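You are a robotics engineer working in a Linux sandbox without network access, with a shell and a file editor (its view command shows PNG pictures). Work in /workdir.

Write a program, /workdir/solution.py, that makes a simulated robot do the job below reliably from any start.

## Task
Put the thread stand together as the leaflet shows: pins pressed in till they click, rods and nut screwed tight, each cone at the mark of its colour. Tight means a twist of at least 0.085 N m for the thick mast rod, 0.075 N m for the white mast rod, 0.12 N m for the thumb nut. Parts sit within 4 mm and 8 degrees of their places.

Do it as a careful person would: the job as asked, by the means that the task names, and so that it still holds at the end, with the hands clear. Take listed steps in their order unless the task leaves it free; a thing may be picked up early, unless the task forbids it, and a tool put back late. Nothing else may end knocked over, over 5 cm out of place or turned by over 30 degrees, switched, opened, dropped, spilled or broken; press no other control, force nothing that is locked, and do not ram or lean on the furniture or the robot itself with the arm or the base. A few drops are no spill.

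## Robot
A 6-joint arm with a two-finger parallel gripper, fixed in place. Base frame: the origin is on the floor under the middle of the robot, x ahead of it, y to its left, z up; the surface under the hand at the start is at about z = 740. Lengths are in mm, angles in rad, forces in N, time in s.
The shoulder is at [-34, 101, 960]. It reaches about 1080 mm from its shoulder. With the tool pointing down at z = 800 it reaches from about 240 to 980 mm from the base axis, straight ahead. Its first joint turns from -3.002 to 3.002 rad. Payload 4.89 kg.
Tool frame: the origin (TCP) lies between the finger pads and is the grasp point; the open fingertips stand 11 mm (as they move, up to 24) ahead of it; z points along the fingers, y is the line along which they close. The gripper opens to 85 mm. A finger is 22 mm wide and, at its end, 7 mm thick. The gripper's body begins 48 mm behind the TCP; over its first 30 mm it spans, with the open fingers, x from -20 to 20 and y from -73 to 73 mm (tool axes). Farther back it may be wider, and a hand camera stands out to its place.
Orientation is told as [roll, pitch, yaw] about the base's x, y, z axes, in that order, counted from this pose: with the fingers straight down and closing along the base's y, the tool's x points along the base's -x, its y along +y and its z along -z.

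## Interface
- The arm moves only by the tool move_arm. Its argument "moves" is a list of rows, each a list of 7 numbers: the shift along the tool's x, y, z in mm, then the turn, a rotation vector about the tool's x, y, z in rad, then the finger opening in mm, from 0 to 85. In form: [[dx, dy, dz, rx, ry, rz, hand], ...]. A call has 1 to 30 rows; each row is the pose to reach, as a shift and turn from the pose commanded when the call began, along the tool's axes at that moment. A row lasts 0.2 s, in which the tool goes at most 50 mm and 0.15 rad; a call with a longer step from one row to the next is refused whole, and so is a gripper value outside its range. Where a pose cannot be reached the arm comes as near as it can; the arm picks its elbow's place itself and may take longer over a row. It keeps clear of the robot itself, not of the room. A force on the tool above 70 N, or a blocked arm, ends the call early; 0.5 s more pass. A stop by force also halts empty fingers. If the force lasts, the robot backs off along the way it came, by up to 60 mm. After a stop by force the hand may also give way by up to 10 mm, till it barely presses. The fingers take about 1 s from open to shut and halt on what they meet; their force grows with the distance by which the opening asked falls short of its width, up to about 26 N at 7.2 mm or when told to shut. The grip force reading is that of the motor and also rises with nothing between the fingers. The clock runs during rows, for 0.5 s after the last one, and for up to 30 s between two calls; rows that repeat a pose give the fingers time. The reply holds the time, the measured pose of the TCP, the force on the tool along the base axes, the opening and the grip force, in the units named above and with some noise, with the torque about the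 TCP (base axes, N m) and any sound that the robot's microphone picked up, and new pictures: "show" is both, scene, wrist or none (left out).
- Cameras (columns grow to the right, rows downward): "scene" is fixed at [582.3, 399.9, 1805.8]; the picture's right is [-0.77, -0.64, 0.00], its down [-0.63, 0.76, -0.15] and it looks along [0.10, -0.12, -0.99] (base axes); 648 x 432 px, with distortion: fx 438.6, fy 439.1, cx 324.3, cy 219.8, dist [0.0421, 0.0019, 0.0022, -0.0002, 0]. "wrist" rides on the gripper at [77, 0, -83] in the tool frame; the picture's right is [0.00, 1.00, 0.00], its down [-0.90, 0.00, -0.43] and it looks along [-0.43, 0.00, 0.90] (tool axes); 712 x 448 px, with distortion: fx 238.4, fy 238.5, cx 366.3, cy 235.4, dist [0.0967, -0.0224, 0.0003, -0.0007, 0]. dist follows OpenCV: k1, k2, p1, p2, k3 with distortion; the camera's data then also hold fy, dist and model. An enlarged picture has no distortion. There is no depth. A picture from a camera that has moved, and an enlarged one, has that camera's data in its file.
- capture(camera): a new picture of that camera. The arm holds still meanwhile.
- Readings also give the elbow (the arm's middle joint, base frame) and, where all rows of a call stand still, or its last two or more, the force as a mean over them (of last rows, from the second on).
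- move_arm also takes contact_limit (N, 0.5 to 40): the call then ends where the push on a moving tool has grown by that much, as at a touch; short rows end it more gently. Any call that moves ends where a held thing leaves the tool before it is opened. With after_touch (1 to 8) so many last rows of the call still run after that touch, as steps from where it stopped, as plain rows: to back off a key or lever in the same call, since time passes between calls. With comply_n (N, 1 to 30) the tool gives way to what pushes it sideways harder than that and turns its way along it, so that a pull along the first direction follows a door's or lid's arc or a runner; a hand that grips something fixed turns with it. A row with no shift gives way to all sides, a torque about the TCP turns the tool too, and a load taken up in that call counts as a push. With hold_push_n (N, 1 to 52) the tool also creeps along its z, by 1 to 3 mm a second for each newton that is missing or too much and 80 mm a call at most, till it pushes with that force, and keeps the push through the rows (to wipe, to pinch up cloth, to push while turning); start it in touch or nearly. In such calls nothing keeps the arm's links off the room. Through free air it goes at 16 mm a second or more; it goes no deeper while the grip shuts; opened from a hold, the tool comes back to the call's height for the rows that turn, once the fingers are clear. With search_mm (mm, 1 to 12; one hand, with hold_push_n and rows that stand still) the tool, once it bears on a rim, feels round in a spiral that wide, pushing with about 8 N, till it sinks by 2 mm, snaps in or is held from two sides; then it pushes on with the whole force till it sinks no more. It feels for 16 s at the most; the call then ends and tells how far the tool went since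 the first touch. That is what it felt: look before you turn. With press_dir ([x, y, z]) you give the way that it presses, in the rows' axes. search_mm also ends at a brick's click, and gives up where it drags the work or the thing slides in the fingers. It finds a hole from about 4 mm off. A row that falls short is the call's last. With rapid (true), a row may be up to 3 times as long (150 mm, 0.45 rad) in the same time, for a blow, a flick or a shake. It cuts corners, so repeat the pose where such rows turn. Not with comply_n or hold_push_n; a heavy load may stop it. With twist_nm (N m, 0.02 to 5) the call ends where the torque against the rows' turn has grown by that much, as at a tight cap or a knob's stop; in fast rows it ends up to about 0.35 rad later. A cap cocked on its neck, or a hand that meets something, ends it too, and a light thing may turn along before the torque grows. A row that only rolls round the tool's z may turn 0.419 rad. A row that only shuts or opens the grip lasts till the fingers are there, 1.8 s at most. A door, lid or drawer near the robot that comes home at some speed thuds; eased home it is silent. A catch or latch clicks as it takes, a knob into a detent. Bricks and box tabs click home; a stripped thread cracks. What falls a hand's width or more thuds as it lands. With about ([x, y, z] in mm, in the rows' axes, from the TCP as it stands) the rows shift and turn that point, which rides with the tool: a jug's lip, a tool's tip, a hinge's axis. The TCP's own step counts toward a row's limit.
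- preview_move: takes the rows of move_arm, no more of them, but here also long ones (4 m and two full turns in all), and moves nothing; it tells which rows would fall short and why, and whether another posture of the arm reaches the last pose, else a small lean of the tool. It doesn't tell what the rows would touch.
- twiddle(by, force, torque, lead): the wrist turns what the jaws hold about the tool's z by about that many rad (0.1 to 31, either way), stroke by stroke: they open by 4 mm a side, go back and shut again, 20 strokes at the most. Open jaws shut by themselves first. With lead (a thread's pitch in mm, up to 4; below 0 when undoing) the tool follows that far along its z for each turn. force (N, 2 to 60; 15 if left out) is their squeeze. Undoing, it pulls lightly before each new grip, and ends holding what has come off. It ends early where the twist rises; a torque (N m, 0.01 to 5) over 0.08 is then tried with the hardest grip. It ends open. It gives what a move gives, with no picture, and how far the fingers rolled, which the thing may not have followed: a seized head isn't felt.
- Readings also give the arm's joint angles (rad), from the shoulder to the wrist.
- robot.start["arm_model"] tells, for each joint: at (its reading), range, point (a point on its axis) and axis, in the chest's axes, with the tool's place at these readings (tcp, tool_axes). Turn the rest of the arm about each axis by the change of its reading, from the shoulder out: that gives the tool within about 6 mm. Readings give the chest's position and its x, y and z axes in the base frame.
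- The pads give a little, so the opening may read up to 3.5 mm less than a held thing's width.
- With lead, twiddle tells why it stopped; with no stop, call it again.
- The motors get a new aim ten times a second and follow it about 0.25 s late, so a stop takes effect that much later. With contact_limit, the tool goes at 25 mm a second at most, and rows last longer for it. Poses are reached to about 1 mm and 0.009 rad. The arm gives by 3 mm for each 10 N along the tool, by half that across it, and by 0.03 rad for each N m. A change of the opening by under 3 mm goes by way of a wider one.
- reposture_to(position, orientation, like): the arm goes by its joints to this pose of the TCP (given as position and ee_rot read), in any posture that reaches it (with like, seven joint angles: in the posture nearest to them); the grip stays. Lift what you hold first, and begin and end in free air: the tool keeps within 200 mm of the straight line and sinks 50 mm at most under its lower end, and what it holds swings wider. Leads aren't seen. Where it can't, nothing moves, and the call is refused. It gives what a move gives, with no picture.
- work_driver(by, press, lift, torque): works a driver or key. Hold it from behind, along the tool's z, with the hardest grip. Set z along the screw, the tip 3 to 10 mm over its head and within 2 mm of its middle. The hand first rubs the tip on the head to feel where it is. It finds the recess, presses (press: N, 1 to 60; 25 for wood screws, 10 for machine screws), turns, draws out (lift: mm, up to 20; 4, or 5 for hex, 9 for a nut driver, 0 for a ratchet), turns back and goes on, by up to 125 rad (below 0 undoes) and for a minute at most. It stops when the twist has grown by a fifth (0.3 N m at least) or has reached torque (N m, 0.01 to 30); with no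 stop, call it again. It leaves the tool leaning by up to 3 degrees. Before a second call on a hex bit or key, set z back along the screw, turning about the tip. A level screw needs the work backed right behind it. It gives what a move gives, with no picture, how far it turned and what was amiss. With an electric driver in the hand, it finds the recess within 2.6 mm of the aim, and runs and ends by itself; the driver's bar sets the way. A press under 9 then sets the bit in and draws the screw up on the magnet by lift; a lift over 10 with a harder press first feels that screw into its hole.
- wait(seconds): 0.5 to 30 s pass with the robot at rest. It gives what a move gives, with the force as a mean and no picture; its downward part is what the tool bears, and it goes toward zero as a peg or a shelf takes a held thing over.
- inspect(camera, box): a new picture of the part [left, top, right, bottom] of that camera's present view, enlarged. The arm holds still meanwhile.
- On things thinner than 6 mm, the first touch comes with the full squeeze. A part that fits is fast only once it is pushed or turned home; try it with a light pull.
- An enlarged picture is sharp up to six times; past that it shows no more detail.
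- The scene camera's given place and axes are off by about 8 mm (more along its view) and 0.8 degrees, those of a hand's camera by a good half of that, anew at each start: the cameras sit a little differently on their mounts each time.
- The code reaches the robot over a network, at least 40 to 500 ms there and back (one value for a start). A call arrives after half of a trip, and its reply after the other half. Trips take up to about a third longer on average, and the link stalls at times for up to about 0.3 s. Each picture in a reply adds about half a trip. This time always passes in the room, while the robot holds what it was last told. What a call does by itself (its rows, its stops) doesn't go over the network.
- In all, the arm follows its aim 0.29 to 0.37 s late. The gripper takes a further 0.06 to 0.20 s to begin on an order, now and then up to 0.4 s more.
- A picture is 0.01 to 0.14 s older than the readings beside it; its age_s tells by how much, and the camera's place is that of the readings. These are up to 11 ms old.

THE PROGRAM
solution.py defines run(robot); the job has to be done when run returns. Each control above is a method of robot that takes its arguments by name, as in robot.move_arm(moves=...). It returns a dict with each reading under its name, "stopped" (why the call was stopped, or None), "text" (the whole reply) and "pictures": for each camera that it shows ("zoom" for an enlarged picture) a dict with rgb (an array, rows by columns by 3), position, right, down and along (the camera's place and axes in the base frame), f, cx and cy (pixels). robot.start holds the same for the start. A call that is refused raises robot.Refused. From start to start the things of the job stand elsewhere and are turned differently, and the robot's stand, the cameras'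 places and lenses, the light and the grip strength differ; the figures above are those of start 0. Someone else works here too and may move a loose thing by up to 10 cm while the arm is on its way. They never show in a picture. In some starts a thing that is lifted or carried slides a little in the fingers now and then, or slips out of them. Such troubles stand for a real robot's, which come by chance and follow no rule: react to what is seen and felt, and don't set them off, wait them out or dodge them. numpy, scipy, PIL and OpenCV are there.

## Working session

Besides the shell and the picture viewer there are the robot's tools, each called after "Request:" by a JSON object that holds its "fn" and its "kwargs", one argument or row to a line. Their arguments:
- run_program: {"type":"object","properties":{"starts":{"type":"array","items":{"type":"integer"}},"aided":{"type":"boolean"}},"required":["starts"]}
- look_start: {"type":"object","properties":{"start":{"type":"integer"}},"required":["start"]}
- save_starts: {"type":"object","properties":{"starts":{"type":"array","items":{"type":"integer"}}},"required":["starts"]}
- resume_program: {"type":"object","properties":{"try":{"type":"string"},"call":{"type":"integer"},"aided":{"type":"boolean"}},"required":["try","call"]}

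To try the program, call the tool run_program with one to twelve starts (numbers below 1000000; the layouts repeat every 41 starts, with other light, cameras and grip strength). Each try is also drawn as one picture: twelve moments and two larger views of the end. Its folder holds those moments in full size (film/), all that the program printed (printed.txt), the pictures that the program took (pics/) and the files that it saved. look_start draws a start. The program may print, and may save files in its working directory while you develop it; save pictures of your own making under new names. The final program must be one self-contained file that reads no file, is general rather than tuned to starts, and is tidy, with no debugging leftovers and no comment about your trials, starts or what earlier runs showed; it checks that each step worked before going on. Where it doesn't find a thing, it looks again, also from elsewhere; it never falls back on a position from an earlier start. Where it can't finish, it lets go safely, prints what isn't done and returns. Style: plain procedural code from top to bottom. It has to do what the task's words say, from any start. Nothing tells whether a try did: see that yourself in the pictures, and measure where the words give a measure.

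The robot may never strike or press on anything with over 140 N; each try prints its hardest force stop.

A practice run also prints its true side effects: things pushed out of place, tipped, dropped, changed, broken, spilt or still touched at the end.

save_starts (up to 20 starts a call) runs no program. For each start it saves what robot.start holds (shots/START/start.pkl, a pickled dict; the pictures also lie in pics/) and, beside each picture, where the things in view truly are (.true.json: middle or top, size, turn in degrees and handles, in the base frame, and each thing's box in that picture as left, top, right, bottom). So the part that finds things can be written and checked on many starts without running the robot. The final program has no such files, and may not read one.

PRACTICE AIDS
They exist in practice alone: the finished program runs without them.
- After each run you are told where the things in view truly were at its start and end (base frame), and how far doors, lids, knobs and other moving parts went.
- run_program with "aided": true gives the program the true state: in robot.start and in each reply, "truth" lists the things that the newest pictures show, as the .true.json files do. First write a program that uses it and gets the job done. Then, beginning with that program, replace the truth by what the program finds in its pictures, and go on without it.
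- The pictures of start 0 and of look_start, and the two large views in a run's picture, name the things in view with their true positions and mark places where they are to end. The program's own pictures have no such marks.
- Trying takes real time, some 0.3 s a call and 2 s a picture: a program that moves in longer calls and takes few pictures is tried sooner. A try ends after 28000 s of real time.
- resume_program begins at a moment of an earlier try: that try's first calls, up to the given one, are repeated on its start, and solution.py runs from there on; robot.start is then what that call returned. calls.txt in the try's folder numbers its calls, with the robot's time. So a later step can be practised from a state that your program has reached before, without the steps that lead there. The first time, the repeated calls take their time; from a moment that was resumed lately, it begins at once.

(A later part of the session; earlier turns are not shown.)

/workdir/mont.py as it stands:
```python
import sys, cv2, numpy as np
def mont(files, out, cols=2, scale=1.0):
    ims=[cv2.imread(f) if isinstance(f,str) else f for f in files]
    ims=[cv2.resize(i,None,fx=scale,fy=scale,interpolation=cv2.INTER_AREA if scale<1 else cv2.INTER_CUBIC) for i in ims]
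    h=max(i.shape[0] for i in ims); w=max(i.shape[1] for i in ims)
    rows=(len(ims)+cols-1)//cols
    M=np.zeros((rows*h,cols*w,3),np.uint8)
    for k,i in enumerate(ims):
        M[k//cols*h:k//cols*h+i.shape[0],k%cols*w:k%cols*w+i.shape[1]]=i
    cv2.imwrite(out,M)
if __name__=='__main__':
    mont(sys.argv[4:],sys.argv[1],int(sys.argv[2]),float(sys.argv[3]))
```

```bash
cd /workdir && cat src/57_lost.py src/60_pick.py
```

```text
# ---------------------------------------------------------------- searching for a lost part

def lying_lean(kind):
    return np.pi / 2 + {"cone": 0.075, "holder": 0.145}.get(kind, 0.0)


def postures(kind):
    """The axes with which a part may come to rest."""
    yaws = np.arange(48) * np.pi / 24
    if kind == "ring":
        leans = [np.eye(3), *(leaning(yaw, lean) for yaw in yaws[::6] for lean in (0.22, 0.45))]
        return [axes @ turned(yaw) for axes in leans for yaw in yaws[:16:2]]
    upended = [leaning(0, np.pi)] if kind in ("cone", "holder", "nut") else []
    return [np.eye(3), *upended, *(leaning(yaw, lying_lean(kind)) for yaw in yaws)]


def set_on(thing, point):
    """Shift a thing till its middle is over the point and its lowest point as high."""
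    thing.foot = thing.foot + point - [*middle_of(thing)[:2], height_span(thing)[0]]
    return thing


def is_free_for(thing, shifts, others):
    """After which shifts a part is not sunk in another thing.
    A pin or a stud may pass through a hollow part, and a pin or a rod may stand in a hole."""
    solid = thing.kind in RACKED
    shares = np.linspace(0.35 if thing.axes[2, 2] > 0.9 else 0.05, 0.95, 7) if solid else [0.5]
    points = shifts[..., None, :] + [point_on(thing, share * thing.shape.height) for share in shares]
    return np.all([gaps_to(other, points, other.shape.slices).min(axis=-1)
                   > (3 if other.kind == thing.kind else 1 if solid else -4.5) for other in others], axis=0)


def joint_scores(views, thing, others, motions, blur):
    """How well a thing would fit all the pictures after each motion; what is hidden counts as a poor fit."""
    scores, middle = 0.0, middle_of(thing)
    for view in views:
        outline = visible_part(outline_of(thing, view), view, [thing])
        shown = visible_part(outline, view, others) if others else outline
        if len(shown) > 5:
            pixels = max(0.8, 0.5 * np.round(blur * view.focal[0] / np.linalg.norm(middle - view.centre) / 0.5))
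            scores += edge_scores(view, shown, middle, motions, pixels) * min(1, 0.3 + len(shown) / len(outline))
    return scores / len(views) + np.zeros(len(motions))


def fit_freely(views, thing, others):
    """Move a thing freely till it fits all the pictures. Returns the share of its edges then found."""
    dice = np.random.default_rng(0)
    arms = np.array([1, 1, 1, *[max(thing.shape.height / 2, thing.shape.bulk[:, 2].max())] * 3])
    for size in np.geomspace(4.0, 0.25, 14):
        motions = dice.normal(size=(500, 6)) * np.linspace(0, 1.2, 500)[:, None] * size / arms
        scores = joint_scores(views, thing, others, motions, 0.4 * size)
        displace(thing, middle_of(thing), motions[np.argsort(scores)[-4:]].mean(axis=0))
    freedoms = level_freedoms(1.0) + lean_freedoms(0.01)
    return np.mean([fit_things(view, [copy(thing)], freedoms, others) for view in views])


def best_posture(views, thing, others, places):
    """The part as it best fits the pictures, resting in any way near one of the places, and how well."""
    shifts = level_grid((0, 0, 0), 27, 1.5).reshape(-1, 3)
    guesses = []
    for place in places:
        for axes in postures(thing.kind):
            guess = set_on(Thing(thing.kind, place, axes, thing.colour), place)
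            scores = joint_scores(views, guess, (), np.hstack([shifts, 0 * shifts]), 1.2)
            scores *= is_free_for(guess, shifts, others)
            guess.foot = guess.foot + shifts[np.argmax(scores)]
            guesses.append((scores.max(), guess))
    guesses = [guess for _, guess in sorted(guesses, key=lambda pair: -pair[0])]
    unlike = [guess for rank, guess in enumerate(guesses[:60]) if not any(
        np.linalg.norm(middle_of(guess) - middle_of(better)) < 6 and np.trace(guess.axes.T @ better.axes) > 2.9
        for better in guesses[:rank])]
    fits = [(fit_freely(views, guess, others) * is_free_for(guess, np.zeros(3), others), guess) for guess in unlike[:8]]
    return max(fits, key=lambda fit: fit[0])


def views_from_round_about(job, points, height):
    """Enlarged pictures of the points from three sides, with the hand at least so high."""
    point, views = np.array([*np.mean(points, axis=0)[:2], height]), []
    for side in sorted((-2.1, 0.0, 2.1), reverse=bool(job.pose[3] > natural_yaw(point))):
        yaw = natural_yaw(point) + side
        shifts = product((0, -45, 45, 90), (0, -50, 50, -100, 100), (0, 60))
        options = [(0.1 * np.linalg.norm(shift),
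                    [within_reach(hand_pose(point + turned(yaw) @ shift - 30 * heading(yaw), yaw))])
                   for shift in shifts]
        path = roomiest(job, options, moving_balls(job), known_things(job))
        if path is not None:
            travel(job, path[0])
            views.append(take_hand_picture(job, points, 0))
    return views


def is_credible(job, views, thing, quality):
    """Whether a part fits the pictures' edges, has room where it is and shows its colour.
    A standing pin or rod mirrors the table, so a very good fit has to do for it."""
    tint = thing.colour or ("black" if thing.kind in ("holder", "nut") else "steel")
    inside = (hull_of(thing, thing.shape.slices) + middle_of(thing)) / 2
    mirrors = thing.kind in RACKED and abs(thing.axes[2, 2]) > 0.9 and quality > 0.75
    return (height_span(thing)[0] > job.table - 5 and is_free_for(thing, np.zeros(3), known_things(job))
            and (mirrors or thing.kind == "ring" or max(likeness(view, inside, tint).mean() for view in views) > 0.45))


def examine(job, thing, spot, slope):
    """Look for a part along a line that rises from a spot on the table. Returns whether it is there."""
    others, places = known_things(job), {0: spot}
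    for other in others:
        for piece in other.shape.slices:
            rise = point_on(other, piece[1])[2] - spot[2]
            if rise > 8 and gaps_to(other, spot + rise * slope, [piece]) < 35:
                places[round(rise / 8)] = spot + rise * slope
    size = max(thing.shape.height, 2 * thing.shape.bulk[:, 2].max())
    points = [place + (30 + size / 2) * heading(angle) + rise * UP
              for place in places.values() for angle in np.arange(8) * np.pi / 4 for rise in (0, size / 3)]
    views = views_from_round_about(job, points, max(job.table + 150, 8 * max(places) + job.table + size + 40))
    if len(views) < 2:
        return False
    quality, seen = best_posture(views, thing, others, places.values())
    if quality < 0.5 or not is_credible(job, views, seen, quality):
        return False
    views = views_from_round_about(job, corners_of(seen), max(job.table + 130, height_span(seen)[1] + 45))
    quality = fit_freely(views, seen, others) if len(views) >= 2 else 0.0
    if quality < 0.58 or not is_credible(job, views, seen, quality):
        return False
    thing.foot, thing.axes, thing.place = seen.foot, seen.axes, "loose"
    return True


def new_spots(job, view):
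    """Where the scene shows edges that were not there at first and that no known thing explains.
    The spots are on the table, those with the strongest edges first."""
    now, first = (np.sqrt(edge_map(each, 1.0)[..., ::2].sum(axis=-1)) for each in (view, job.first_view))
    known = np.zeros(now.shape, np.uint8)
    for thing in known_things(job, job.base, job.rack):
        cv2.fillConvexPoly(known, cv2.convexHull(np.int32(project(view, hull_of(thing, thing.shape.slices)))), 1)
        for pixel in np.int32(project(view, outline_of(thing, view)[:, :3])):
            cv2.circle(known, pixel.tolist(), 1, 1, -1)
    for part in rack_parts(job.rack):
        cv2.fillConvexPoly(known, cv2.convexHull(np.int32(project(view, hull_of(part, [[14, 15, 7, 7]])))), 1)
    fresh = np.clip(now - 2 - 1.5 * ndimage.maximum_filter(first, 5), 0, 6) * ~ndimage.maximum_filter(known > 0, 11)
    spots = []
    for rows, columns in ndimage.find_objects(ndimage.label(ndimage.maximum_filter(fresh > 0, 19))[0]):
        spot = unproject(view, [(columns.start + columns.stop) / 2, (rows.start + rows.stop) / 2], job.table)[0]
        if on_table(job, spot) and not behind_arm(view, view.arm_pose, spot[None])[0]:
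            spots.append((fresh[rows, columns].sum(), spot))
    return [spot for strength, spot in sorted(spots, key=lambda pair: -pair[0]) if strength > 60]


def places_to_look(job, thing, seat):
    """Lines along which a lost part may be, each a spot on the table and a slope, the likeliest first."""
    last, seat, first = (np.array([*point[:2], job.table]) for point in (middle_of(thing), seat, thing.first_foot))
    view = view_from_above(job)
    swing_to(job, job.base.foot)
    lines = [(spot, (view.centre - spot) / (view.centre - spot)[2]) for spot in new_spots(job, view)]
    yield from [*lines[:2], (last, UP), (seat, UP), (first, UP), *lines[2:6]]
    yield from [(np.array([*seen.foot[:2], job.table]), UP)
                for seen in likely_parts(job, view, job.base.foot, TABLE_REACH) if seen.name == thing.name][:2]
    for spot in (last, *(job.base.foot + 260 * heading(angle) for angle in np.arange(6) * np.pi / 3)):
        pose = within_reach(hand_pose([*spot[:2], job.table + 260], natural_yaw(spot)))
        if on_table(job, spot) and roomiest(job, [(0, [pose])], moving_balls(job), known_things(job)):
            travel(job, pose)
            yield from [(np.array([*seen.foot[:2], job.table]), UP)
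                        for seen in likely_parts(job, take_hand_picture(job), spot, 240) if seen.name == thing.name][:1]


def search(job, thing, seat):
    draw_back(job)
    set_fingers(job, 85)
    if not any(examine(job, thing, *line) for line in places_to_look(job, thing, seat)):
        raise Trouble(f"the {thing.name} is nowhere to be seen")


# ---------------------------------------------------------------- picking up and setting down

# Height of the point between the pads, the part's width there, and the opening to come down with.
GRIPS = {"pin": (51, 8, 26), "thick rod": (55, 18, 38), "white rod": (49, 16, 36), "holder": (16, 31, 52),
         "cone": (56, 43.5, 68), "ring": (14, 25.5, 35), "nut": (15, 26.5, 46)}
PAD_LEAD = 12.0
ARM_GIVE = np.array([0.15, 0.15, 0.3])
YAWS = np.radians(np.arange(-160, 161, 10))
TILTS = np.arange(-7, 8) * 0.15


def lean_ahead(thing, yaw):
    """How far a thing leans toward a heading."""
    return np.arctan2(thing.axes[:, 2] @ heading(yaw), thing.axes[2, 2])


def tips_below(width, tilt):
    """How far the fingers' lowest corners are below the point between the pads."""
    return (fingertip_lead(width) - PAD_LEAD) * np.cos(tilt) + 11 * abs(np.sin(tilt))


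def grasp_pose(job, thing, yaw, tilt, down=0.0, floor=0.0):
    """The pose that grips a part so far down from its usual place, with the fingers clear of a floor."""
    height, width, _ = GRIPS[thing.kind]
    point = point_on(thing, max(height - down, 2 + tips_below(width, tilt + lean_ahead(thing, yaw))))
    if thing.kind == "ring":
        point = point + 6.5 * np.sign(np.cos(3 * (yaw - bearing(thing.axes[:, 0])))) * heading(yaw)
    point[2] = max(point[2], max(job.table + floor, height_span(thing)[0]) + 1.2 + tips_below(width, tilt))
    return hand_pose(point - PAD_LEAD * tool_axes([0, 0, 0, yaw, tilt])[:, 2], yaw, tilt)


def grasp_cost(thing, yaw, tilt, down, floor):
    """It counts most how the hand has to tilt to stand the part up, or to lay down one that is upside down."""
    lean, askew = lean_ahead(thing, yaw), abs(thing.axes[:, 2] @ heading(yaw + np.pi / 2))
    later = tilt + (lean if abs(lean) < 2.4 else -np.copysign(np.pi / 2, tilt))
    spoke_in_view = thing.kind == "ring" and np.cos(3 * (yaw - bearing(thing.axes[:, 0]))) < 0
    failures = sum(np.hypot(wrap(yaw - tried[0]), tilt - tried[1]) < 0.35 for tried in thing.tried_grasps)
    return (12 * abs(later) + 8 * (later > 0.61) + 20 * (not -1.13 < later < 0.83) + 60 * max(askew - 0.05, 0)
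            + 3 * spoke_in_view + 15 * failures + 0.8 * abs(wrap(yaw - natural_yaw(thing.foot)))
            + 0.3 * abs(down) + 0.1 * floor)


def narrow_opening(thing, down):
    """The least opening that passes safely round a part, so far down from where it is usually gripped."""
    level = GRIPS[thing.kind][0] - down
    return 7 + 2 * max(np.interp(np.clip(level - 12, bottom, top), (bottom, top), radii)
                       for bottom, top, *radii in thing.shape.slices if bottom < level + 12 and top > level - 12)


def clear_height(job, thing):
    return max(job.table + OVER_PARTS, height_span(thing)[1] + 16)


def choose_grasp(job, thing, *ignored):
    """Yaw, tilt, way down the part, floor and opening of a grasp that is as upright and as clear as can be,
    or None. After each grasp that failed, the hand asks for more room."""
    (height, width, wide), axis = GRIPS[thing.kind], thing.axes[:, 2]
    yaws, downs, floors = natural_yaw(thing.foot) + YAWS, [0], [0]
    if thing.kind == "ring":
        yaws = bearing(thing.axes[:, 0]) + np.arange(6) * np.pi / 3
    elif abs(axis[2]) < 0.95:
        yaws = bearing(axis) + np.add.outer([0, np.pi], [0, -0.2, 0.2]).ravel()
        downs += [down for down in (15, 30, 40, -12, -24) if 8 < height - down < thing.shape.height - 5]
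        floors += [BASE_HEIGHT] * bool(job.table + BASE_HEIGHT + 3 < middle_of(thing)[2])
    for opening, some in [(wide, downs[:3]), *((min(wide, narrow_opening(thing, down)), [down]) for down in downs)]:
        balls, options, grasps = np.vstack([hand_balls(opening), hand_balls(width)]), [], {}
        for grasp in product(yaws, TILTS, some, floors):
            pose = grasp_pose(job, thing, *grasp)
            if arm_links(pose) is not None:
                options.append((grasp_cost(thing, *grasp), [lifted(pose, balls, clear_height(job, thing)), pose]))
                grasps[tuple(pose)] = (*grasp, opening)
        path = roomiest(job, options, balls, known_things(job, thing, *ignored), 7.0 * len(thing.tried_grasps))
        if path is not None:
            return grasps[tuple(path[1])]
    return None


def room_round(job, thing, shift):
    """How much room a part would have after a shift, to other things, the walls and the table's sides."""
    hull = hull_of(thing, thing.shape.slices) + shift
    return min(barrier_gaps(job.barriers, hull).min() - 30,
               *(-(hull @ side[:3] + side[3]).max() - 30 for side in job.table_sides),
               *(gaps_to(other, hull, other.shape.bulk).min() for other in known_things(job, thing)))


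def push_clear(job, thing):
    """Push a lying part lengthwise with the shut fingertips, if that gives it more room."""
    balls, over, options = hand_balls(0), clear_height(job, thing), []
    for sign, length in product((1, -1), (30, 60, 100, 160)):
        way = bearing(sign * thing.axes[:, 2])
        room = room_round(job, thing, length * heading(way))
        if room < room_round(job, thing, 0) + 5:
            continue
        rear = point_on(thing, thing.shape.height * (sign < 0))
        rear[2] = max(rear[2] - 0.7 * thing.shape.slices[:, 2].max(), job.table + 1.5)
        for share, quarter, tilt in product((0, -0.5, 0.5, -1, 1), range(4), (0, -0.45, 0.45)):
            yaw, aside = way + quarter * np.pi / 2, share * (11 if quarter % 2 else 8)
            tips = rear + turned(way) @ [-21, aside, 11 * abs(np.sin(tilt))]
            start = hand_pose(tips - fingertip_lead(0) * tool_axes([0, 0, 0, yaw, tilt])[:, 2], yaw, tilt)
            end = shifted(start, (length + 10) * heading(way))
            options.append((abs(aside) + 20 * abs(tilt) + 0.1 * length - min(room, 35),
                            [lifted(start, balls, over), start, end, lifted(end, balls, over)]))
    path = roomiest(job, options, balls, known_things(job, thing))
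    if path is not None:
        set_fingers(job, 0)
        travel(job, path[0])
        go_gently(job, path[1])
        thing.foot, thing.place = thing.foot + (path[2] - path[1])[:3], "unseen"
        move(job, path[2], step=4.0, contact_limit=4)
        go_gently(job, shifted(job.pose, 5 * heading(bearing(path[1] - path[2]))))
        rise_from(job, thing)


def grasp_or_make_room(job, thing):
    """The grasp for a part. Where there is none, a loose part that is in the way is set aside,
    or else the part itself is pushed clear."""
    grasp = choose_grasp(job, thing)
    if grasp:
        return grasp
    near = sorted((other for other in known_things(job, thing, job.rack) if other.place == "loose"),
                  key=lambda other: np.linalg.norm(middle_of(other) - middle_of(thing)))[:3]
    for blockers in [*combinations(near, 1), *combinations(near, 2)]:
        for other in blockers if choose_grasp(job, thing, *blockers) else ():
            if choose_grasp(job, other):
                pick_up(job, other)
                put_on_table(job)
                raise Trouble(f"the {other.name} was in the way")
    if abs(thing.axes[2, 2]) < 0.5:
        push_clear(job, thing)
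    thing.place, thing.tried_grasps = "unseen", []
    raise Trouble(f"there is no room to grip the {thing.name}")


def straddle(job, thing, pose):
    """Come down till the open fingers are round the part."""
    over = lifted(pose, moving_balls(job), height_span(thing)[1] + 8)
    if move(job, over, pose, step=5.0, contact_limit=4) and job.tcp[2] > pose[2] + 3:
        raise Trouble(f"the fingers met something on their way to the {thing.name}")


def looking_pose(job, thing, yaw, tilt, down):
    """A clear pose over a grasp, tilted so that the hand camera sees the part if there is room for that."""
    balls = moving_balls(job)
    options = [(100 * rank + extra, [lifted(grasp_pose(job, thing, yaw, lean, down), balls,
                                            clear_height(job, thing) + extra)])
               for rank, lean in enumerate((max(tilt, -0.3), 0.0, tilt)) for extra in (0, 40, 80, 120)]
    path = roomiest(job, options, balls, known_things(job, thing))
    if path is None:
        raise Trouble(f"there is no room to look at the {thing.name}")
    return path[0]


def pick_up(job, thing):
    _, width, wide = GRIPS[thing.kind]
    set_fingers(job, wide)
    grasp = grasp_or_make_room(job, thing)
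    for turn in range(4):
        look = looking_pose(job, thing, *grasp[:3])
        if turn and np.abs((look - job.pose) * [1, 1, 1, 30, 100]).max() < 12:
            break
        travel(job, look)
        refresh(job)
        pinpoint(job, thing)
        grasp = grasp_or_make_room(job, thing)
    thing.tried_grasps.append(grasp)
    yaw, tilt, down, floor, opening = grasp
    if opening < wide:
        set_fingers(job, opening)
    near = lifted(grasp_pose(job, thing, yaw, tilt, down, floor), moving_balls(job), height_span(thing)[1] + 16)
    if np.abs((near - job.pose) * [1, 1, 0.6, 30, 100]).max() > 12:
        travel(job, near)
        if tilt > -0.31:
            pinpoint(job, thing)
    yaw += wrap(bearing(thing.axes[:, 0]) - yaw, np.pi / 3) if thing.kind == "ring" else 0
    straddle(job, thing, grasp_pose(job, thing, yaw, tilt, down, floor))
    set_fingers(job, 0)
    if abs(job.width - width) > (4 if thing.axes[2, 2] > 0.95 else width / 4 + 1):
        set_fingers(job, opening)
        rise_from(job, thing)
        thing.place = "unseen"
        raise Trouble(f"the fingers did not shut on the {thing.name}")
    job.held, job.grip_width, thing.place, thing.tried_grasps = thing, job.width, "held", []
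    note_grip(job)
    try:
        go_gently(job, within_reach(shifted(job.pose, 25 * UP)))
    except Trouble:
        if job.held:
            give_way(job)
            let_go(job, "unseen")
        raise


def holding_pose(job, foot, yaw, lean=0.0):
    """The hand's pose that has the held part on this foot, upright or leaning toward the heading."""
    axis = job.grip_axes[:, 2]
    tilt = wrap(np.arctan2(-axis[0], -axis[2]) - lean)
    return np.array([*(foot - tool_axes([0, 0, 0, yaw, tilt]) @ job.grip_foot), yaw, tilt])


def give_way(job, directions=(1, 1, 1)):
    """Take the load off the held part by yielding to the force on it."""
    shift = mean_force(job) * ARM_GIVE * directions
    if np.linalg.norm(shift) > 0.3:
        go(job, shifted(job.pose, shift), step=1.0)


def rise_from(job, thing):
    go_gently(job, lifted(job.pose, moving_balls(job), height_span(thing)[1] + 20))


def let_go(job, place):
    """Open the fingers just clear of the part and rise till they are above it."""
    thing, job.held = job.held, None
    thing.place = place
    set_fingers(job, job.grip_width + (9 if thing.kind == "ring" else 14))
    rise_from(job, thing)


def resting_pose(job, spot, yaw, lean):
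    """The hand's pose that has the held part, with this lean, resting on a spot."""
    return holding_pose(job, set_on(Thing(job.held.kind, spot, leaning(yaw, lean)), spot).foot, yaw, lean)


def can_be_stood_up(job, thing, others):
    """Whether there is room for the slanting grip by which a lying part is stood up."""
    pose = grasp_pose(job, thing, bearing(thing.axes[:, 2]), TILTS[0])
    gaps = path_gaps(job, [shifted(pose, 100 * UP), pose], hand_balls(GRIPS[thing.kind][2]), others)
    return gaps is not None and gaps[1:].min() > ROOMY


def put_on_table(job):
    """Set the held part down on a bare spot to be gripped anew: upright, else lying, else upside down."""
    thing, others, balls = job.held, known_things(job, job.held), moving_balls(job)
    spots = [spot for spot in job.bare_spots if 400 < np.hypot(*(spot - SHOULDER)[:2]) < 800
             and barrier_gaps(job.barriers, spot) > 110
             and all(gaps_to(other, spot + 5 * UP, other.shape.bulk) > 80 for other in others)]
    spots = sorted(spots, key=lambda spot: np.linalg.norm(spot - thing.foot))[:200:8]
    for lean in (0.0, lying_lean(thing.kind), -lying_lean(thing.kind), np.pi):
        options = []
        for rank, spot, turn in [(rank, spot, turn) for rank, spot in enumerate(spots) for turn in YAWS[::3]]:
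            pose = resting_pose(job, spot + 5 * UP, natural_yaw(spot) + turn, lean)
            laid = set_on(Thing(thing.kind, spot, leaning(pose[3], lean)), spot)
            if abs(pose[4]) < 1.15 and (lean in (0.0, np.pi) or can_be_stood_up(job, laid, others)):
                options.append((rank + abs(turn), [lifted(pose, balls, job.table + OVER_PARTS), pose]))
        path = roomiest(job, options, balls, others)
        if path is not None:
            break
    else:
        raise Trouble(f"there is no room to put the {thing.name} down")
    spot = path[1][:3] + tool_axes(path[1]) @ (job.grip_foot + job.grip_axes[:, 2] * thing.shape.height / 2)
    travel(job, path[0])
    measure_grip(job)
    go_gently(job, resting_pose(job, np.array([*spot[:2], job.table + 20]), job.pose[3], lean))
    move(job, shifted(job.pose, -40 * UP), step=1.5, contact_limit=2.5)
    give_way(job)
    set_on(thing, np.array([*middle_of(thing)[:2], job.table]))
    let_go(job, "loose")


def far_parts(job):
    """The parts that the arm could not get at any more once the stand has grown."""
    later, top = copy(job), job.base.foot + (BASE_HEIGHT + ROOMY) * UP
    later.things = [Thing("thick rod", top),
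                    *(Thing("cone", top + job.base.axes @ (SOCKET_RADIUS * heading(angle))) for angle in THIRDS)]
    return [thing for thing in known_things(job, job.base, job.rack) if not choose_grasp(later, thing)]


def bring_nearer(job, thing):
    if job.held:
        put_on_table(job)
    if thing.place == "unseen":
        search(job, thing, job.base.foot)
    if thing in far_parts(job):
        pick_up(job, thing)
        put_on_table(job)
```

```bash
cd /workdir && cat src/70_fit.py src/90_main.py; cat dev/t_stand.py dev/trace.py
```

```text
# ---------------------------------------------------------------- fitting the parts

# Heights of a part's foot over the foot of its support: where they first meet, where it rests when
# lowered, and where it ends.
SEATS = {"thick rod": (28, 23, 16), "pin": (16, 13, 5), "holder": (70, 11, 11), "cone": (70, 11.5, 11.5),
         "white rod": (97, 92.5, 85), "ring": (96, 76, 76), "nut": (96, 94, 88)}
# The least twist that counts as tight, and the twist aimed for.
TWISTS = {"thick rod": (0.085, 0.19), "white rod": (0.075, 0.18), "nut": (0.12, 0.19)}
TWIST_MARGIN = 0.035
# Where to feel for the hole, ahead of and beside the place seen.
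NUDGES = 1.5 * np.array([(0, 0), (1, 0), (-1, 0), (0, 1), (0, -1), (2, 0), (-2, 0), (1, 1), (-1, -1),
                         (-1, 1), (1, -1), (3, 0), (-3, 0)])
HOVER = 50.0


def seat_point(step, height):
    return step.support.foot + step.support.axes @ [*step.offset[:2], height]


def spoke_error(job, ring):
    """How far the ring has to turn for its spokes to pass between the cones."""
    return wrap(bearing(job.base.axes[:, 0]) + np.pi / 3 - bearing(ring.axes[:, 0]), 2 * np.pi / 3)


def choose_seating(job, step):
    """The poses over the part's place and in it, or None where the hand has no room there."""
    rim, _, end = SEATS[step.kind]
    middle = natural_yaw(step.support.foot) + (1.2 if step.kind in TWISTS else 0.0)
    yaws = natural_yaw(step.support.foot) + YAWS
    if step.kind == "ring":
        yaws = middle + wrap(job.pose[3] + spoke_error(job, job.held) + THIRDS - middle)
    options = [(0.8 * abs(yaw - middle),
                [holding_pose(job, seat_point(step, height), yaw) for height in (rim + HOVER, end)]) for yaw in yaws]
    return roomiest(job, options, hand_balls(job.grip_width + 14), known_things(job, job.held, job.base, step.support))


def locate_rim(job, step):
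    """Where the held part's foot has to meet its support, as the hand camera sees it from here."""
    rim = SEATS[step.kind][0]
    if step.support is job.base:
        return seat_point(step, rim)
    support = copy(step.support)
    quality = fit_things(take_hand_picture(job, corners_of(support, 3)), [support],
                         level_freedoms(3.5)[:2] + lean_freedoms(0.015), known_things(job, step.support),
                         seat_point(step, rim), spacing=1.0)
    return point_on(support if quality > SURE_MATCH else step.support, rim)


def touch_down(job, point, yaw, reach):
    """Lower the held part's foot on a point, and at most so far past it. Returns how far past it is then."""
    over = holding_pose(job, point + 4 * UP, yaw)
    if job.pose[2] < over[2] + 10:
        go(job, np.array([*job.pose[:2], max(over[2], job.pose[2] + 3), *job.pose[3:]]), step=4.0)
        over[2] = job.pose[2]
        go(job, over, step=4.0)
    elif move(job, over, step=5.0, contact_limit=4):
        return point[2] - job.held.foot[2]
    move(job, holding_pose(job, point - reach * UP, yaw), step=1.0, contact_limit=3)
    return point[2] - job.held.foot[2]


def slide_down(job, step):
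    """Lower the held part along its support till it rests. Returns whether that is where it belongs."""
    rest = seat_point(step, SEATS[step.kind][1])[2]
    for _ in range(10):
        give_way(job, (1, 1, 0))
        start = job.tcp[2]
        if not move(job, shifted(job.pose, (rest - 1.5 - job.held.foot[2]) * UP), step=2.0, contact_limit=6):
            break
        if start - job.tcp[2] < 0.8 and job.held.foot[2] < rest + 4:
            break
    give_way(job)
    return job.held.foot[2] < rest + 8


def holds_against_pull(job):
    """Whether the held part stays where it is when it is pulled lightly."""
    give_way(job)
    level = job.tcp[2]
    for _ in range(14):
        go(job, shifted(job.pose, UP), step=1.0, settle=3)
        if job.tcp[2] > level + 2.5:
            return False
        if job.reply["mean force"][2] < -4.5:
            break
    give_way(job)
    return True


def press_held_pin(job, step):
    """Press the pin in by the grip on it. Returns whether it holds."""
    give_way(job, (1, 1, 0))
    job.sounds = ""
    travel_left = job.held.foot[2] - seat_point(step, SEATS["pin"][2])[2]
    go(job, shifted(job.pose, -(travel_left + 5) * UP), step=0.8, settle=3)
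    holds = holds_against_pull(job)
    step.fast = holds and "snap" in job.sounds
    return holds


def press_with_fingertips(job, step):
    """Press a pin that stands in its socket till it is home."""
    set_fingers(job, 0)
    home = seat_point(step, SEATS["pin"][2] + step.part.shape.height) + fingertip_lead(0) * UP
    options = [(abs(yaw), [hand_pose(home + height * UP, natural_yaw(home) + yaw) for height in (40, 0)])
               for yaw in YAWS]
    path = roomiest(job, options, hand_balls(0), known_things(job, step.part))
    if path is None:
        raise Trouble("there is no room to press the pin")
    travel(job, path[0])
    move(job, shifted(path[1], -9 * UP), step=1.5, contact_limit=22)
    left = job.tcp[2] - home[2]
    go_gently(job, path[0])
    if abs(left) > 2:
        raise Trouble("the pin does not go home")


def start_thread(job, step):
    """Give the held part its first half turn on the stud. Returns whether the thread has caught."""
    others = [thing for thing in known_things(job, job.held, job.base, step.support) if thing.kind != "ring"]
    for _ in range(4):
        give_way(job, (1, 1, 0))
        foot = job.pose[:3] + tool_axes(job.pose) @ job.grip_foot
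        stroke = [holding_pose(job, foot - 0.3 * angle * UP, job.pose[3] - angle) for angle in (0.3, 0.6, 0.9)]
        gaps = path_gaps(job, [job.pose, *stroke], hand_balls(job.grip_width + 14), others)
        if gaps is None or gaps.min() < 2 * TIGHT:
            break
        go(job, *stroke, step=8.0)
    return holds_against_pull(job)


def gauge_grip(job, point, yaw):
    """Touch the held part down beside its hole; that tells how far it stands out of the fingers.
    Returns whether the picture agrees."""
    aside = max(6.0, 0.6 * job.held.shape.slices[0, 2]) * heading(yaw + np.pi / 2)
    shortfall = touch_down(job, point + aside, yaw, 14)
    job.grip_foot += shortfall * job.grip_axes[:, 2]
    go(job, shifted(job.pose, 4 * UP), step=2.0)
    go_gently(job, holding_pose(job, point + (12 if abs(shortfall) < 1 else HOVER) * UP, yaw))
    return abs(shortfall) < 1 or measure_grip(job, slides=())


def follow_chamfer(job, level):
    """Press the held part lightly on the hole's edge and yield to it, till its foot is below the level."""
    for _ in range(6):
        if job.held.foot[2] < level:
            break
        go(job, shifted(job.pose, (mean_force(job) - 5 * UP) * 0.25), step=0.8)


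def feel_into_place(job, step):
    """Lower the held part where its place was seen, then round about, till it goes in. Returns whether it did."""
    rim, rest, _ = SEATS[step.kind]
    point = locate_rim(job, step)
    yaw = job.pose[3] + (spoke_error(job, job.held) if step.kind == "ring" else 0.0)
    if step.kind != "cone" and not gauge_grip(job, point, yaw):
        return False
    finish = press_held_pin if step.kind == "pin" else start_thread if step.kind in TWISTS else slide_down
    inside = min(0.7 * (rim - rest), 8)
    for nudge in NUDGES:
        depth = touch_down(job, point + turned(yaw) @ [*nudge, 0], yaw, inside + 7)
        if depth < -2.5:
            job.grip_foot += max(depth, -20) * job.grip_axes[:, 2]
            return False
        if depth > 0.5:
            follow_chamfer(job, point[2] - inside)
        if job.held.foot[2] < point[2] - inside:
            return finish(job, step)
    return False


def seat_part(job, step):
    """Bring the held part to its place on the stand and leave it there."""
    thing = job.held
    rim, rest, end = SEATS[step.kind]
    for _ in range(3):
        path = choose_seating(job, step)
        if path is None or abs(path[0][4]) > (0.25 if step.kind in TWISTS else 0.8):
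            break
        travel(job, path[0])
        locate_stand(job)
        if measure_grip(job) and feel_into_place(job, step):
            thing.foot = seat_point(step, end if step.fast else rest)
            thing.axes = turned(bearing(thing.axes[:, 0]))
            return let_go(job, "seated")
        if move(job, shifted(job.pose, (seat_point(step, rim + HOVER) - thing.foot)[2] * UP), step=5.0,
                contact_limit=9) and thing.foot[2] < seat_point(step, rim)[2]:
            give_way(job)
            let_go(job, "unseen")
            raise Trouble(f"the {thing.name} sticks")
    put_on_table(job)
    raise Trouble(f"the {thing.name} has to be gripped anew")


def mean_twist(job, readings):
    twists = []
    for _ in range(readings):
        mean_force(job, 0.5)
        twists.append(job.reply["ft_torque"][2])
    return np.mean(twists)


def come_over(job, thing, yaw):
    """Put the open fingers round a part that is on the stand, centred on it."""
    height, _, opening = GRIPS[thing.kind]
    set_fingers(job, opening)
    pose = hand_pose(point_on(thing, height + PAD_LEAD), yaw)
    travel(job, lifted(pose, moving_balls(job), height_span(thing)[1] + 16))
    confirm(job, take_hand_picture(job, corners_of(thing)), [thing], level_freedoms(4))
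    straddle(job, thing, hand_pose(point_on(thing, height + PAD_LEAD), yaw))


def screw_tight(job, step):
    """Run the part down its thread, then turn on in small steps till the measured twist reaches
    its target or, where the pads slip before that, has been well over the least several times.
    The hand yields to the force on it, so that it does not lift or drag the stand."""
    thing, (least, target) = step.part, TWISTS[step.kind]
    come_over(job, thing, natural_yaw(thing.foot) + 1.2)
    for _ in range(6):
        note_reply(job, job.robot.twiddle(by=25, force=25, torque=0.08, lead=1.0))
        adopt_measured_pose(job)
        job.opening = job.width
        if job.reply["stopped"]:
            break
    thing.foot = np.array([*thing.foot[:2], seat_point(step, SEATS[step.kind][2])[2]])
    set_fingers(job, GRIPS[thing.kind][2])
    pose = hand_pose(point_on(thing, GRIPS[thing.kind][0] + PAD_LEAD), natural_yaw(thing.foot) + 1.0)
    go(job, pose, step=8.0)
    slack = mean_twist(job, 8)
    set_fingers(job, 0)
    twists, start = [0.0] * 5, job.pose[3]
    while twists[-1] < target and sorted(twists)[-5] < least + TWIST_MARGIN and start - job.pose[3] < 2.0:
        give, turn = 0.5 * ARM_GIVE * job.reply["wrist_force"], np.clip((target - twists[-1]) * 0.6, 0.04, 0.07)
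        go(job, job.pose + [*give, -turn, 0], step=8.0)
        twists.append((mean_twist(job, 6) if job.reply["ft_torque"][2] > least else 0.0) - slack)
    set_fingers(job, GRIPS[thing.kind][2])
    rise_from(job, thing)
    if twists[-1] < target and np.mean(sorted(twists)[-3:]) < least + TWIST_MARGIN / 2:
        raise Trouble(f"the {thing.name} does not get tight")


def is_in_place(job, step):
    thing = step.part
    return (np.linalg.norm(thing.foot - seat_point(step, SEATS[step.kind][2])) < 3.5 and thing.axes[2, 2] > 0.995
            and (step.kind != "ring" or abs(spoke_error(job, thing)) < 0.1))


def shows_in_place(job, step):
    thing = step.part
    thing.foot = seat_point(step, SEATS[step.kind][2])
    freedoms = lean_freedoms(0.1) if step.kind == "pin" else loose_freedoms(thing, 4)
    return confirm(job, take_hand_picture(job, corners_of(thing)), [thing], freedoms) and is_in_place(job, step)


def check_seated(job, step):
    """Make sure that the part sits in its place; after screwing, and in doubt, the base is measured first."""
    if step.kind in TWISTS or not shows_in_place(job, step):
        look_over_stand(job)
        if not shows_in_place(job, step):
            step.part.place = "unseen"
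            raise Trouble(f"the {step.name} does not show in its place")


def do_step(job, step):
    """Take a step on from wherever its part is now."""
    if job.held not in (None, step.part):
        put_on_table(job)
    if step.part.place == "unseen":
        search(job, step.part, seat_point(step, 0))
        if is_in_place(job, step):
            step.part.place = "done" if step.fast or step.kind not in (*TWISTS, "pin") else "seated"
    if step.part.place == "loose":
        step.fast = False
        pick_up(job, step.part)
    if step.part.place == "held":
        seat_part(job, step)
    if step.part.place == "seated":
        if not step.fast and step.kind == "pin":
            press_with_fingertips(job, step)
        elif not step.fast and step.kind in TWISTS:
            screw_tight(job, step)
        step.fast = True
        check_seated(job, step)
    step.part.place = "done"


# ---------------------------------------------------------------- the job

def leaflet_steps():
    """The steps in their order. Each part goes on the part of an earlier step, or on the base."""
    def step(kind, after=None, colour=None, offset=np.zeros(3)):
        return SimpleNamespace(kind=kind, colour=colour, name=f"{colour} {kind}" if colour else kind,
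                               after=after, offset=offset, support=None, part=None, fast=False)
    thick_rod = step("thick rod")
    pins = [step("pin", offset=SOCKET_RADIUS * heading(angle)) for angle in THIRDS]
    white_rod = step("white rod", thick_rod)
    return [thick_rod, *pins, *(step("holder", pin) for pin in pins),
            *(step("cone", pin, colour) for pin, colour in zip(pins, COLOURS)),
            white_rod, step("ring", white_rod), step("nut", white_rod)]


def next_step(job, steps):
    """The next step, with its part and its support. Of parts of one kind, the nearest goes first."""
    waiting = [step for step in steps if step.part is None]
    choices = [(step, thing) for step in waiting for thing in job.things
               if step.kind == waiting[0].kind and thing.name == step.name and thing.place in ("loose", "unseen")]
    step, part = min(choices, key=lambda pair: (pair[1].place == "unseen", np.linalg.norm(pair[1].foot - SHOULDER)))
    step.part, step.support = part, step.after.part if step.after else job.base
    return step


def start_job(robot, steps):
    job = SimpleNamespace(robot=robot, sounds="", opening=85.0, held=None, table=TABLE_HEIGHT, barriers=[],
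                          mount=np.zeros(6), scene_mount=np.zeros(6), hand_wood=None)
    note_reply(job, robot.start)
    adopt_measured_pose(job)
    job.trust = 12
    job.hand_picture, job.hand_picture_tcp, job.hand_picture_axes = robot.start["pictures"]["wrist"], job.tcp, job.axes
    job.things = [Thing(kind, job.tcp, colour=colour, place="unseen") for kind, colour in
                  [("base", None), ("rack", None), *((step.kind, step.colour) for step in steps)]]
    job.base, job.rack = job.things[:2]
    job.parking = parking_pose(job)
    return job


def persist(job, tries, action, *arguments):
    """Do an action, and begin it anew from what is then seen if it does not work out."""
    for remaining in reversed(range(tries)):
        try:
            return action(job, *arguments)
        except (Trouble, job.robot.Refused) as trouble:
            if not remaining:
                raise Trouble(trouble) from None
            print(f"Trying again: {trouble}.")


def check_stand(job, steps):
    """Make sure that the cones, the ring and the nut still sit in their places."""
    set_fingers(job, 85)
    look_over_stand(job)
    for step in steps:
        if step.kind in ("cone", "ring", "nut") and not shows_in_place(job, step):
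            raise Trouble(f"the {step.name} does not show in its place")


def withdraw(job):
    """Put down what the hand holds and take the hand clear of the work."""
    if job.held:
        put_on_table(job)
    draw_back(job)


def run(robot):
    steps = leaflet_steps()
    job = start_job(robot, steps)
    try:
        persist(job, 3, get_bearings)
        for thing in far_parts(job):
            persist(job, 8, bring_nearer, thing)
        for _ in steps:
            persist(job, 10, do_step, next_step(job, steps))
        persist(job, 2, check_stand, steps)
        print("The thread stand is assembled.")
    except Trouble as trouble:
        undone = [step.name for step in steps if step.part is None or step.part.place != "done"]
        print(f"Stopped: {trouble}. Not done: {', '.join(undone) or 'the last check'}.")
    try:
        persist(job, 3, withdraw)
    except Trouble as trouble:
        print(f"The hand could not be taken clear: {trouble}.")
exec(open('dev/dv.py').read())
def pics(run): return [x for x in sorted(glob.glob(f'runs/{run}/pics/*.png'),key=lambda x:int(x.split('/')[-1].split('_')[0])) if not x.split('/')[-1].startswith('000')]
def thing_of(d):
    t=Thing(d['kind'],d['foot'],d['axes'],d['colour'],d['place']); return t
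if __name__=='__main__':
    g=pickle.load(open('runs/033_start44/grip213.pkl','rb')); things=[thing_of(d) for d in g['others']]
    stand=[t for t in things if t.place in('done','seated')]; base=stand[0]
    for t in stand: print(t.name,t.foot,(t.foot-base.foot)@base.axes,t.axes[:,2])
    ims=[]
    for n in (188,193):
        v=make_view(load_pic(pics('033_start44')[n-1]),g['mount'],g['whole'])
        for t in stand:
            o=visible_part(outline_of(t,v),v,stand); print(n,t.name,len(o),round(fit_outline(v,o,t.foot,level_freedoms(0.01))[1],2),fit_outline(v,o,t.foot,level_freedoms(4,0.05*(t is base))))
        ims.append(draw(v,stand,scale=2))
    cv2.imwrite('tmp/a.png',np.vstack([i[:,200:1250] for i in ims]))


# ======== development tracing
import time as _time, pickle as _pickle, traceback as _tb
np.set_printoptions(precision=1, suppress=True, linewidth=200)
_LOG=open('trace.txt','w'); _S={'n':0,'depth':0,'truth':None,'job':None,'pic':0}
def _log(*a):
    _LOG.write(f"[{_S['n']}] "+'  '*_S['depth']+' '.join(str(x) for x in a)+'\n'); _LOG.flush()
_KIND={'thread stand base':'base','cone holder':'holder','thread guide ring':'ring','spool pin':'pin','thick mast rod':'thick rod','white mast rod':'white rod','thumb nut':'nut','pin block':'rack'}
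def _name(t): return _KIND.get(t['name'],t['name'].replace('thread ',''))
def _true(th):
    if not _S['truth']: return ''
    mid=point_on(th,th.shape.height/2)
    c=[(np.linalg.norm(np.array(t['centre'])-mid),i) for i,t in enumerate(_S['truth']) if _name(t)==th.name]
    if not c: return 'true:-'
    t=_S['truth'][min(c)[1]]
    return f"true-est={np.array(t['centre'])-mid} ttilt={t.get('tilt')} tyaw={t.get('yaw')}"
def _fmt(x):
    if isinstance(x,Thing): return f"<{x.name} {x.place} {x.foot} lean{np.degrees(np.arccos(np.clip(x.axes[2,2],-1,1))):.1f}>"
    if isinstance(x,np.ndarray) and x.shape==(5,): return f"{x[:3]}/{x[3]:.2f}/{x[4]:.2f}"
    if isinstance(x,(list,tuple)): return '['+' '.join(_fmt(y) for y in x[:5])+']'
    if isinstance(x,SimpleNamespace): return getattr(x,'name','')
    if isinstance(x,float): return f"{x:.3f}"
    return str(x)[:60]
class _Robot:
    def __init__(s,r): s.r=r; s.start=r.start; s.Refused=r.Refused
    def __getattr__(s,k):
        f=getattr(s.r,k)
        def g(**kw):
            _S['n']+=1; r=f(**kw)
            if r.get('pictures'):
                _S['pic']+=1
                if 'truth' in r: _S['truth']=r['truth']
            else:
                std=('time_s','position','ee_rot','wrist_force','ft_torque','gripper_width','grasp_force','joint angles','elbow','chest','joints allow','stopped','mean force')
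                extra=[l[:110] for l in r['text'].split('\n') if not l.startswith(std)]
                o={a:b for a,b in kw.items() if a!='moves'}
                _log(f". {k[:4]} {len(kw.get('moves',[]))} {o or ''} t={r['time_s']} p={r['position']} F={r.get('mean force',r['wrist_force'])} Tz={r['ft_torque'][2]} w={r['gripper_width']} {str(r['stopped'] or '')[:110]} {extra or ''}")
            return r
        return g
def _wrap(name):
    f=globals()[name]
    def g(*a,**k):
        _log('>',name,*[_fmt(x) for x in a[1:]]); _S['depth']+=1; t=_time.time()
        try: r=f(*a,**k)
        except Trouble as e:
            _S['depth']-=1; _log('!',name,e)
            if 'slipped out' in str(e) and not hasattr(e,'seen'):
                e.seen=1; job=a[0]; job.robot.wait(seconds=3); job.robot.capture(camera='wrist'); w=_S['truth'] or []; job.robot.capture(camera='scene')
                _log('DROP',str(e),'tcp',job.tcp,'base',job.base.foot,{(t['name'],*t['centre'],t.get('tilt')) for t in w+(_S['truth'] or []) if _name(t) in str(e)})
            raise
        _S['depth']-=1
        if r is not None or _time.time()-t>20: _log('<',name,_fmt(r),f"{_time.time()-t:.0f}s")
        return r
    globals()[name]=g
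for _n in 'get_bearings calibrate_hand_camera search refresh travel grasp_or_make_room pick_up let_go put_on_table choose_seating touch_down slide_down feel_into_place holds_against_pull press_held_pin start_thread come_over screw_tight seat_part check_seated do_step locate_stand mean_twist press_with_fingertips gauge_grip follow_chamfer examine new_spots check_stand bring_nearer far_parts push_clear'.split():
    if _n in globals(): _wrap(_n)
_confirm,_fit_things,_note_sighting=confirm,fit_things,note_sighting
def fit_things(*a,**k):
    q=_fit_things(*a,**k); _S['q']=q; return q
def confirm(job,view,things,*a,**k):
    f0=things[0].foot.copy(); ok=_confirm(job,view,things,*a,**k)
    _log('confirm' if ok else 'UNCONFIRMED','pic',_S['pic'],_fmt(things[0]),f"q={_S['q']:.2f} moved={things[0].foot-f0}",_true(things[0]))
    return ok
def note_sighting(job,seen):
    if any(t.name==seen.name and t.place=='unseen' for t in job.things): _log('SIGHTED',_fmt(seen),_true(seen))
    _note_sighting(job,seen)
_measure_grip,_fit_held,_locate_rim=measure_grip,fit_held,locate_rim
def fit_held(view,thing,slide):
    r=_fit_held(view,thing,slide)
    if slide is None: _S['view']=view; _S['fits']=[]
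    _S['fits'].append(round(r[0],2)); return r
def measure_grip(job,**k):
    th=job.held; before=copy(th); ok=_measure_grip(job,**k); view=_S['view']
    c=sorted([t for t in _S['truth'] or [] if _name(t)==th.name],key=lambda t:np.linalg.norm(np.array(t['centre'])-middle_of(th)))
    _log('INHAND' if ok else 'INHAND-UNSEEN','pic',_S['pic'],th.name,'q0',_S['fits'][0],'q',max(_S['fits']),'moved',(middle_of(th)-middle_of(before))@job.axes,'lean %.1f'%np.degrees(np.arccos(min(1,th.axes[2,2]))),
         *(('true-est',(np.array(c[0]['centre'])-middle_of(th))@job.axes,'tilt',c[0]['tilt']) if c else ()))
    _pickle.dump(dict(pic=view.given,whole={'f':view.native_focal},mount=job.mount,hand=view.hand,thing=vars(before),truth=c[:1],others=[vars(t) for t in known_things(job,th)]),open(f"grip{_S['pic']:03d}.pkl",'wb'))
    return ok
def locate_rim(job,step):
    p=_locate_rim(job,step)
    if step.support is not job.base: _log('RIM pic',_S['pic'],f"q={_S['q']:.2f}",'seen-model',p-seat_point(step,SEATS[step.kind][0]),'model',_true(step.support))
    return p
_run=run
def run(robot):
    try: _run(_Robot(robot))
    except Exception: _log(_tb.format_exc()); raise

_best_posture,_new_spots2,_examine2=best_posture,new_spots,examine
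def best_posture(views,thing,others,places):
    q,t=_best_posture(views,thing,others,places); _S['views']=views
    _pickle.dump(dict(views=[(v.given,v.hand) for v in views],mount=_S['job'].mount,wood=_S['job'].hand_wood,whole={'f':views[0].native_focal},things=[vars(o) for o in others],places=list(places),thing=vars(t),truth=_S['truth']),open(f"exam{_S['pic']:03d}.pkl",'wb'))
    _log('POSTURE pic',_S['pic'],f"q={q:.2f}",_fmt(t),len(places),_true(t)); return q,t
def examine(job,thing,spot,slope):
    _S['job']=job; ok=_examine2(job,thing,spot,slope)
    _log('NOTE',f"found(lean{np.degrees(np.arccos(np.clip(thing.axes[2,2],-1,1))):.0f} {_true(thing).split('tyaw')[0]})" if ok else 'no'); return ok
def new_spots(job,view):
    r=_new_spots2(job,view); im=view.rgb[...,::-1].copy()
    for p in r: cv2.circle(im,np.int32(project(view,p)).tolist(),25,(0,255,255),1)
    cv2.imwrite(f"spots{_S['pic']:03d}.png",im); _log('NOTE',len(r),'spots'); return r
```

```bash
cd /workdir && ls runs | sed 's/_start.*//' | sort | uniq -c | tr '\n' ';'; echo; cat runs/*/printed.txt | grep "Trying again" | sed 's/\(red\|green\|blue\) //' | sort | uniq -c | sort -rn | head -50; ls runs/033_start44 | head -30
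```

```text
      1 001;      1 003;      1 004;      1 005;      1 006;      1 007;      1 008;      1 009;      2 010;      1 011;      1 012;     10 013;      2 014;      1 015;      1 016;      1 017;      4 018;      4 019;      3 020;      4 021;      6 022;      1 023;      8 024;     12 025;      2 027;     12 028;     12 029;     12 031;      4 032;      4 033;
     48 Trying again: the hand met something on its way.
     30 Trying again: the pin slipped out of the fingers.
     25 Trying again: there is no room to grip the pin.
     22 Trying again: there is no clear way for the arm.
     22 Trying again: the pin has to be gripped anew.
     22 Trying again: the holder slipped out of the fingers.
     21 Trying again: the holder has to be gripped anew.
     20 Trying again: the cone slipped out of the fingers.
     18 Trying again: there is no room to grip the cone.
     17 Trying again: the base does not show in the picture.
     11 Trying again: the pin is nowhere to be seen.
     10 Trying again: there is no room to grip the holder.
     10 Trying again: the thick rod slipped out of the fingers.
     10 Trying again: the thick rod has to be gripped anew.
      9 Trying again: the cone has to be gripped anew.
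      9 Trying again: the base has been moved.
      8 Trying again: there is no room to grip the white rod.
      8 Trying again: the holder is nowhere to be seen.
      8 Trying again: the fingers met something on their way to the cone.
      6 Trying again: the ring slipped out of the fingers.
      6 Trying again: the pin does not sit in the fingers as it was gripped.
      6 Trying again: the nut slipped out of the fingers.
      6 Trying again: the holder is not where it was seen.
      4 Trying again: the pin is not where it was seen.
      4 Trying again: the fingers met something on their way to the pin.
      4 Trying again: the fingers did not shut on the pin.
      4 Trying again: the cone was in the way.
      4 Trying again: the cone is nowhere to be seen.
      3 Trying again: the white rod slipped out of the fingers.
      3 Trying again: the ring does not go into its place.
      2 Trying again: the white rod has to be gripped anew.
      2 Trying again: the thick rod does not get tight.
      2 Trying again: the place is out of reach.
      2 Trying again: the holder does not go into its place.
      2 Trying again: the arm stopped: out of reach.
      1 Trying again: there is no room to grip the thick rod.
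      1 Trying again: the thick rod is not where it was seen.
      1 Trying again: the ring is not where it was seen.
      1 Trying again: the pin does not go into its place.
      1 Trying again: the nut does not show in its place.
      1 Trying again: the nut does not get tight.
      1 Trying again: the cone is not where it was seen.
      1 Trying again: the arm was stopped on its way: stopped in row 4: the force on the tool passed its limit at 79 N (the readings are from after the stop); the commanded pose is now the measuone.
      1 Trying again: the arm stopped: stopped in row 1: the held thing left the tool; the commanded pose is now the measuone.
calls.txt
exam047.pkl
exam059.pkl
exam093.pkl
exam105.pkl
exam133.pkl
exam157.pkl
film
film.png
grip019.pkl
grip027.pkl
grip033.pkl
grip066.pkl
grip070.pkl
grip077.pkl
grip112.pkl
grip117.pkl
grip141.pkl
grip143.pkl
grip164.pkl
grip170.pkl
grip178.pkl
grip184.pkl
grip186.pkl
grip213.pkl
pics
printed.txt
solution.py
spots044.png
spots056.png
```

```bash
cd /workdir && cat dev/dv.py; cat dev/placer.py; grep -l "not where it was seen" runs/0{29,3}*/printed.txt
```

```text
"""dev helper: exec the source pieces"""
import glob, pickle, json, sys, os, time
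sys.path.insert(0,'/workdir')
for f in sorted(glob.glob('/workdir/src/*.py')):
    exec(compile(open(f).read(), f, 'exec'))
make_thing=Thing
np.set_printoptions(precision=2, suppress=True, linewidth=170)
from mont import mont
def load_pic(path):
    c=json.load(open(path[:-4]+'.json'))
    for k in ('position','right','down','along'): c[k]=np.array(c[k],float)
    c['rgb']=cv2.imread(path)[...,::-1].copy(); return c
def draw(view, things, others=(), scale=1, colour=(0,255,255), im=None, box=None):
    if im is None: im=cv2.resize(np.clip((view.rgb[...,::-1]/255.)**0.75*290,0,255).astype(np.uint8),None,fx=scale,fy=scale,interpolation=cv2.INTER_CUBIC)
    for t in things:
        o=visible_part(outline_of(t,view),view,[*things,*others])
        for u,v in (project(view,o[:,:3])+0.5)*scale-0.5: cv2.circle(im,(int(round(u)),int(round(v))),0 if scale==1 else 1,colour,-1)
    return im
def crop(im,view,thing,scale=1,size=(420,420)):
    c=(project(view,point_on(thing,thing.shape.height/2))+0.5)*scale
    return cv2.getRectSubPix(im,size,(float(c[0]),float(c[1])))
KIND={'thread stand base':'base','cone holder':'holder','thread guide ring':'ring','spool pin':'pin','thick mast rod':'thick rod','white mast rod':'white rod','thumb nut':'nut','pin block':'rack'}
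def true_things(truth):
    out=[]
    for t in truth:
        k=KIND.get(t['name'],'cone' if t['name'].endswith('thread cone') else None)
        if k is None: continue
        yaw=np.radians(t['yaw']+{'base':210,'rack':90}.get(k,0))
        out.append(Thing(k,[*t['centre'][:2],t['foot_top_z'][0]],turned(yaw),t['name'].split()[0] if k=='cone' else None))
    return out


# ======== practice: lay some parts down close beside the base or the block
_P={'done':set(),'rng':None}
_seat_part0=seat_part
def seat_part(job,step):
    th=job.held
    if _P['rng'] is None: _P['rng']=np.random.default_rng(int(abs(job.robot.start['pictures']['scene']['position'][0])*100)+SEED)
    rng=_P['rng']
    if id(th) not in _P['done'] and th.kind in KINDS:
        _P['done'].add(id(th))
        if rng.random()<CHANCE:
            r=th.shape.slices[:,2].max(); balls,others=np.vstack([moving_balls(job),hand_balls(job.grip_width+6)]),known_things(job,th); options=[]
            mode=rng.choice(['base','base','rack','on'])
            for _ in range(60):
                a=rng.uniform(0,2*np.pi); gap=rng.uniform(3,9); s=rng.choice([-1,1])
                if mode=='base': spot=job.base.foot+(92+r+gap)*heading(a); yaw=a+s*np.pi/2
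                elif mode=='on': spot=job.base.foot+rng.uniform(25,60)*heading(a)+16*UP; yaw=rng.uniform(0,7)
                else: spot=job.rack.foot+job.rack.axes@[rng.uniform(-90,90),s*(25+r+gap),0]; yaw=bearing(job.rack.axes[:,0])+rng.choice([0,np.pi])
                yaw=natural_yaw(spot)+wrap(yaw-natural_yaw(spot))
                for h in (3,10,18,26):
                    pose=resting_pose(job,spot+h*UP-(0.2*th.shape.height)*heading(yaw),yaw,1.08)
                    options.append((h*3+rng.random()*10,[lifted(pose,balls,job.table+OVER_PARTS),pose]))
            path=roomiest(job,options,balls,others)
            if path is not None:
                travel(job,path[0]); go_gently(job,path[1]); _log('NOTE laid',mode)
                job.held=None; th.place='unseen'; set_fingers(job,job.grip_width+6); mean_force(job,1.5); go_gently(job,path[0])
                raise Trouble(f"the {th.name} slipped out of the fingers")
    return _seat_part0(job,step)
runs/029_start23/printed.txt
runs/032_start19/printed.txt
runs/033_start22/printed.txt
runs/033_start44/printed.txt
runs/033_start8/printed.txt
```

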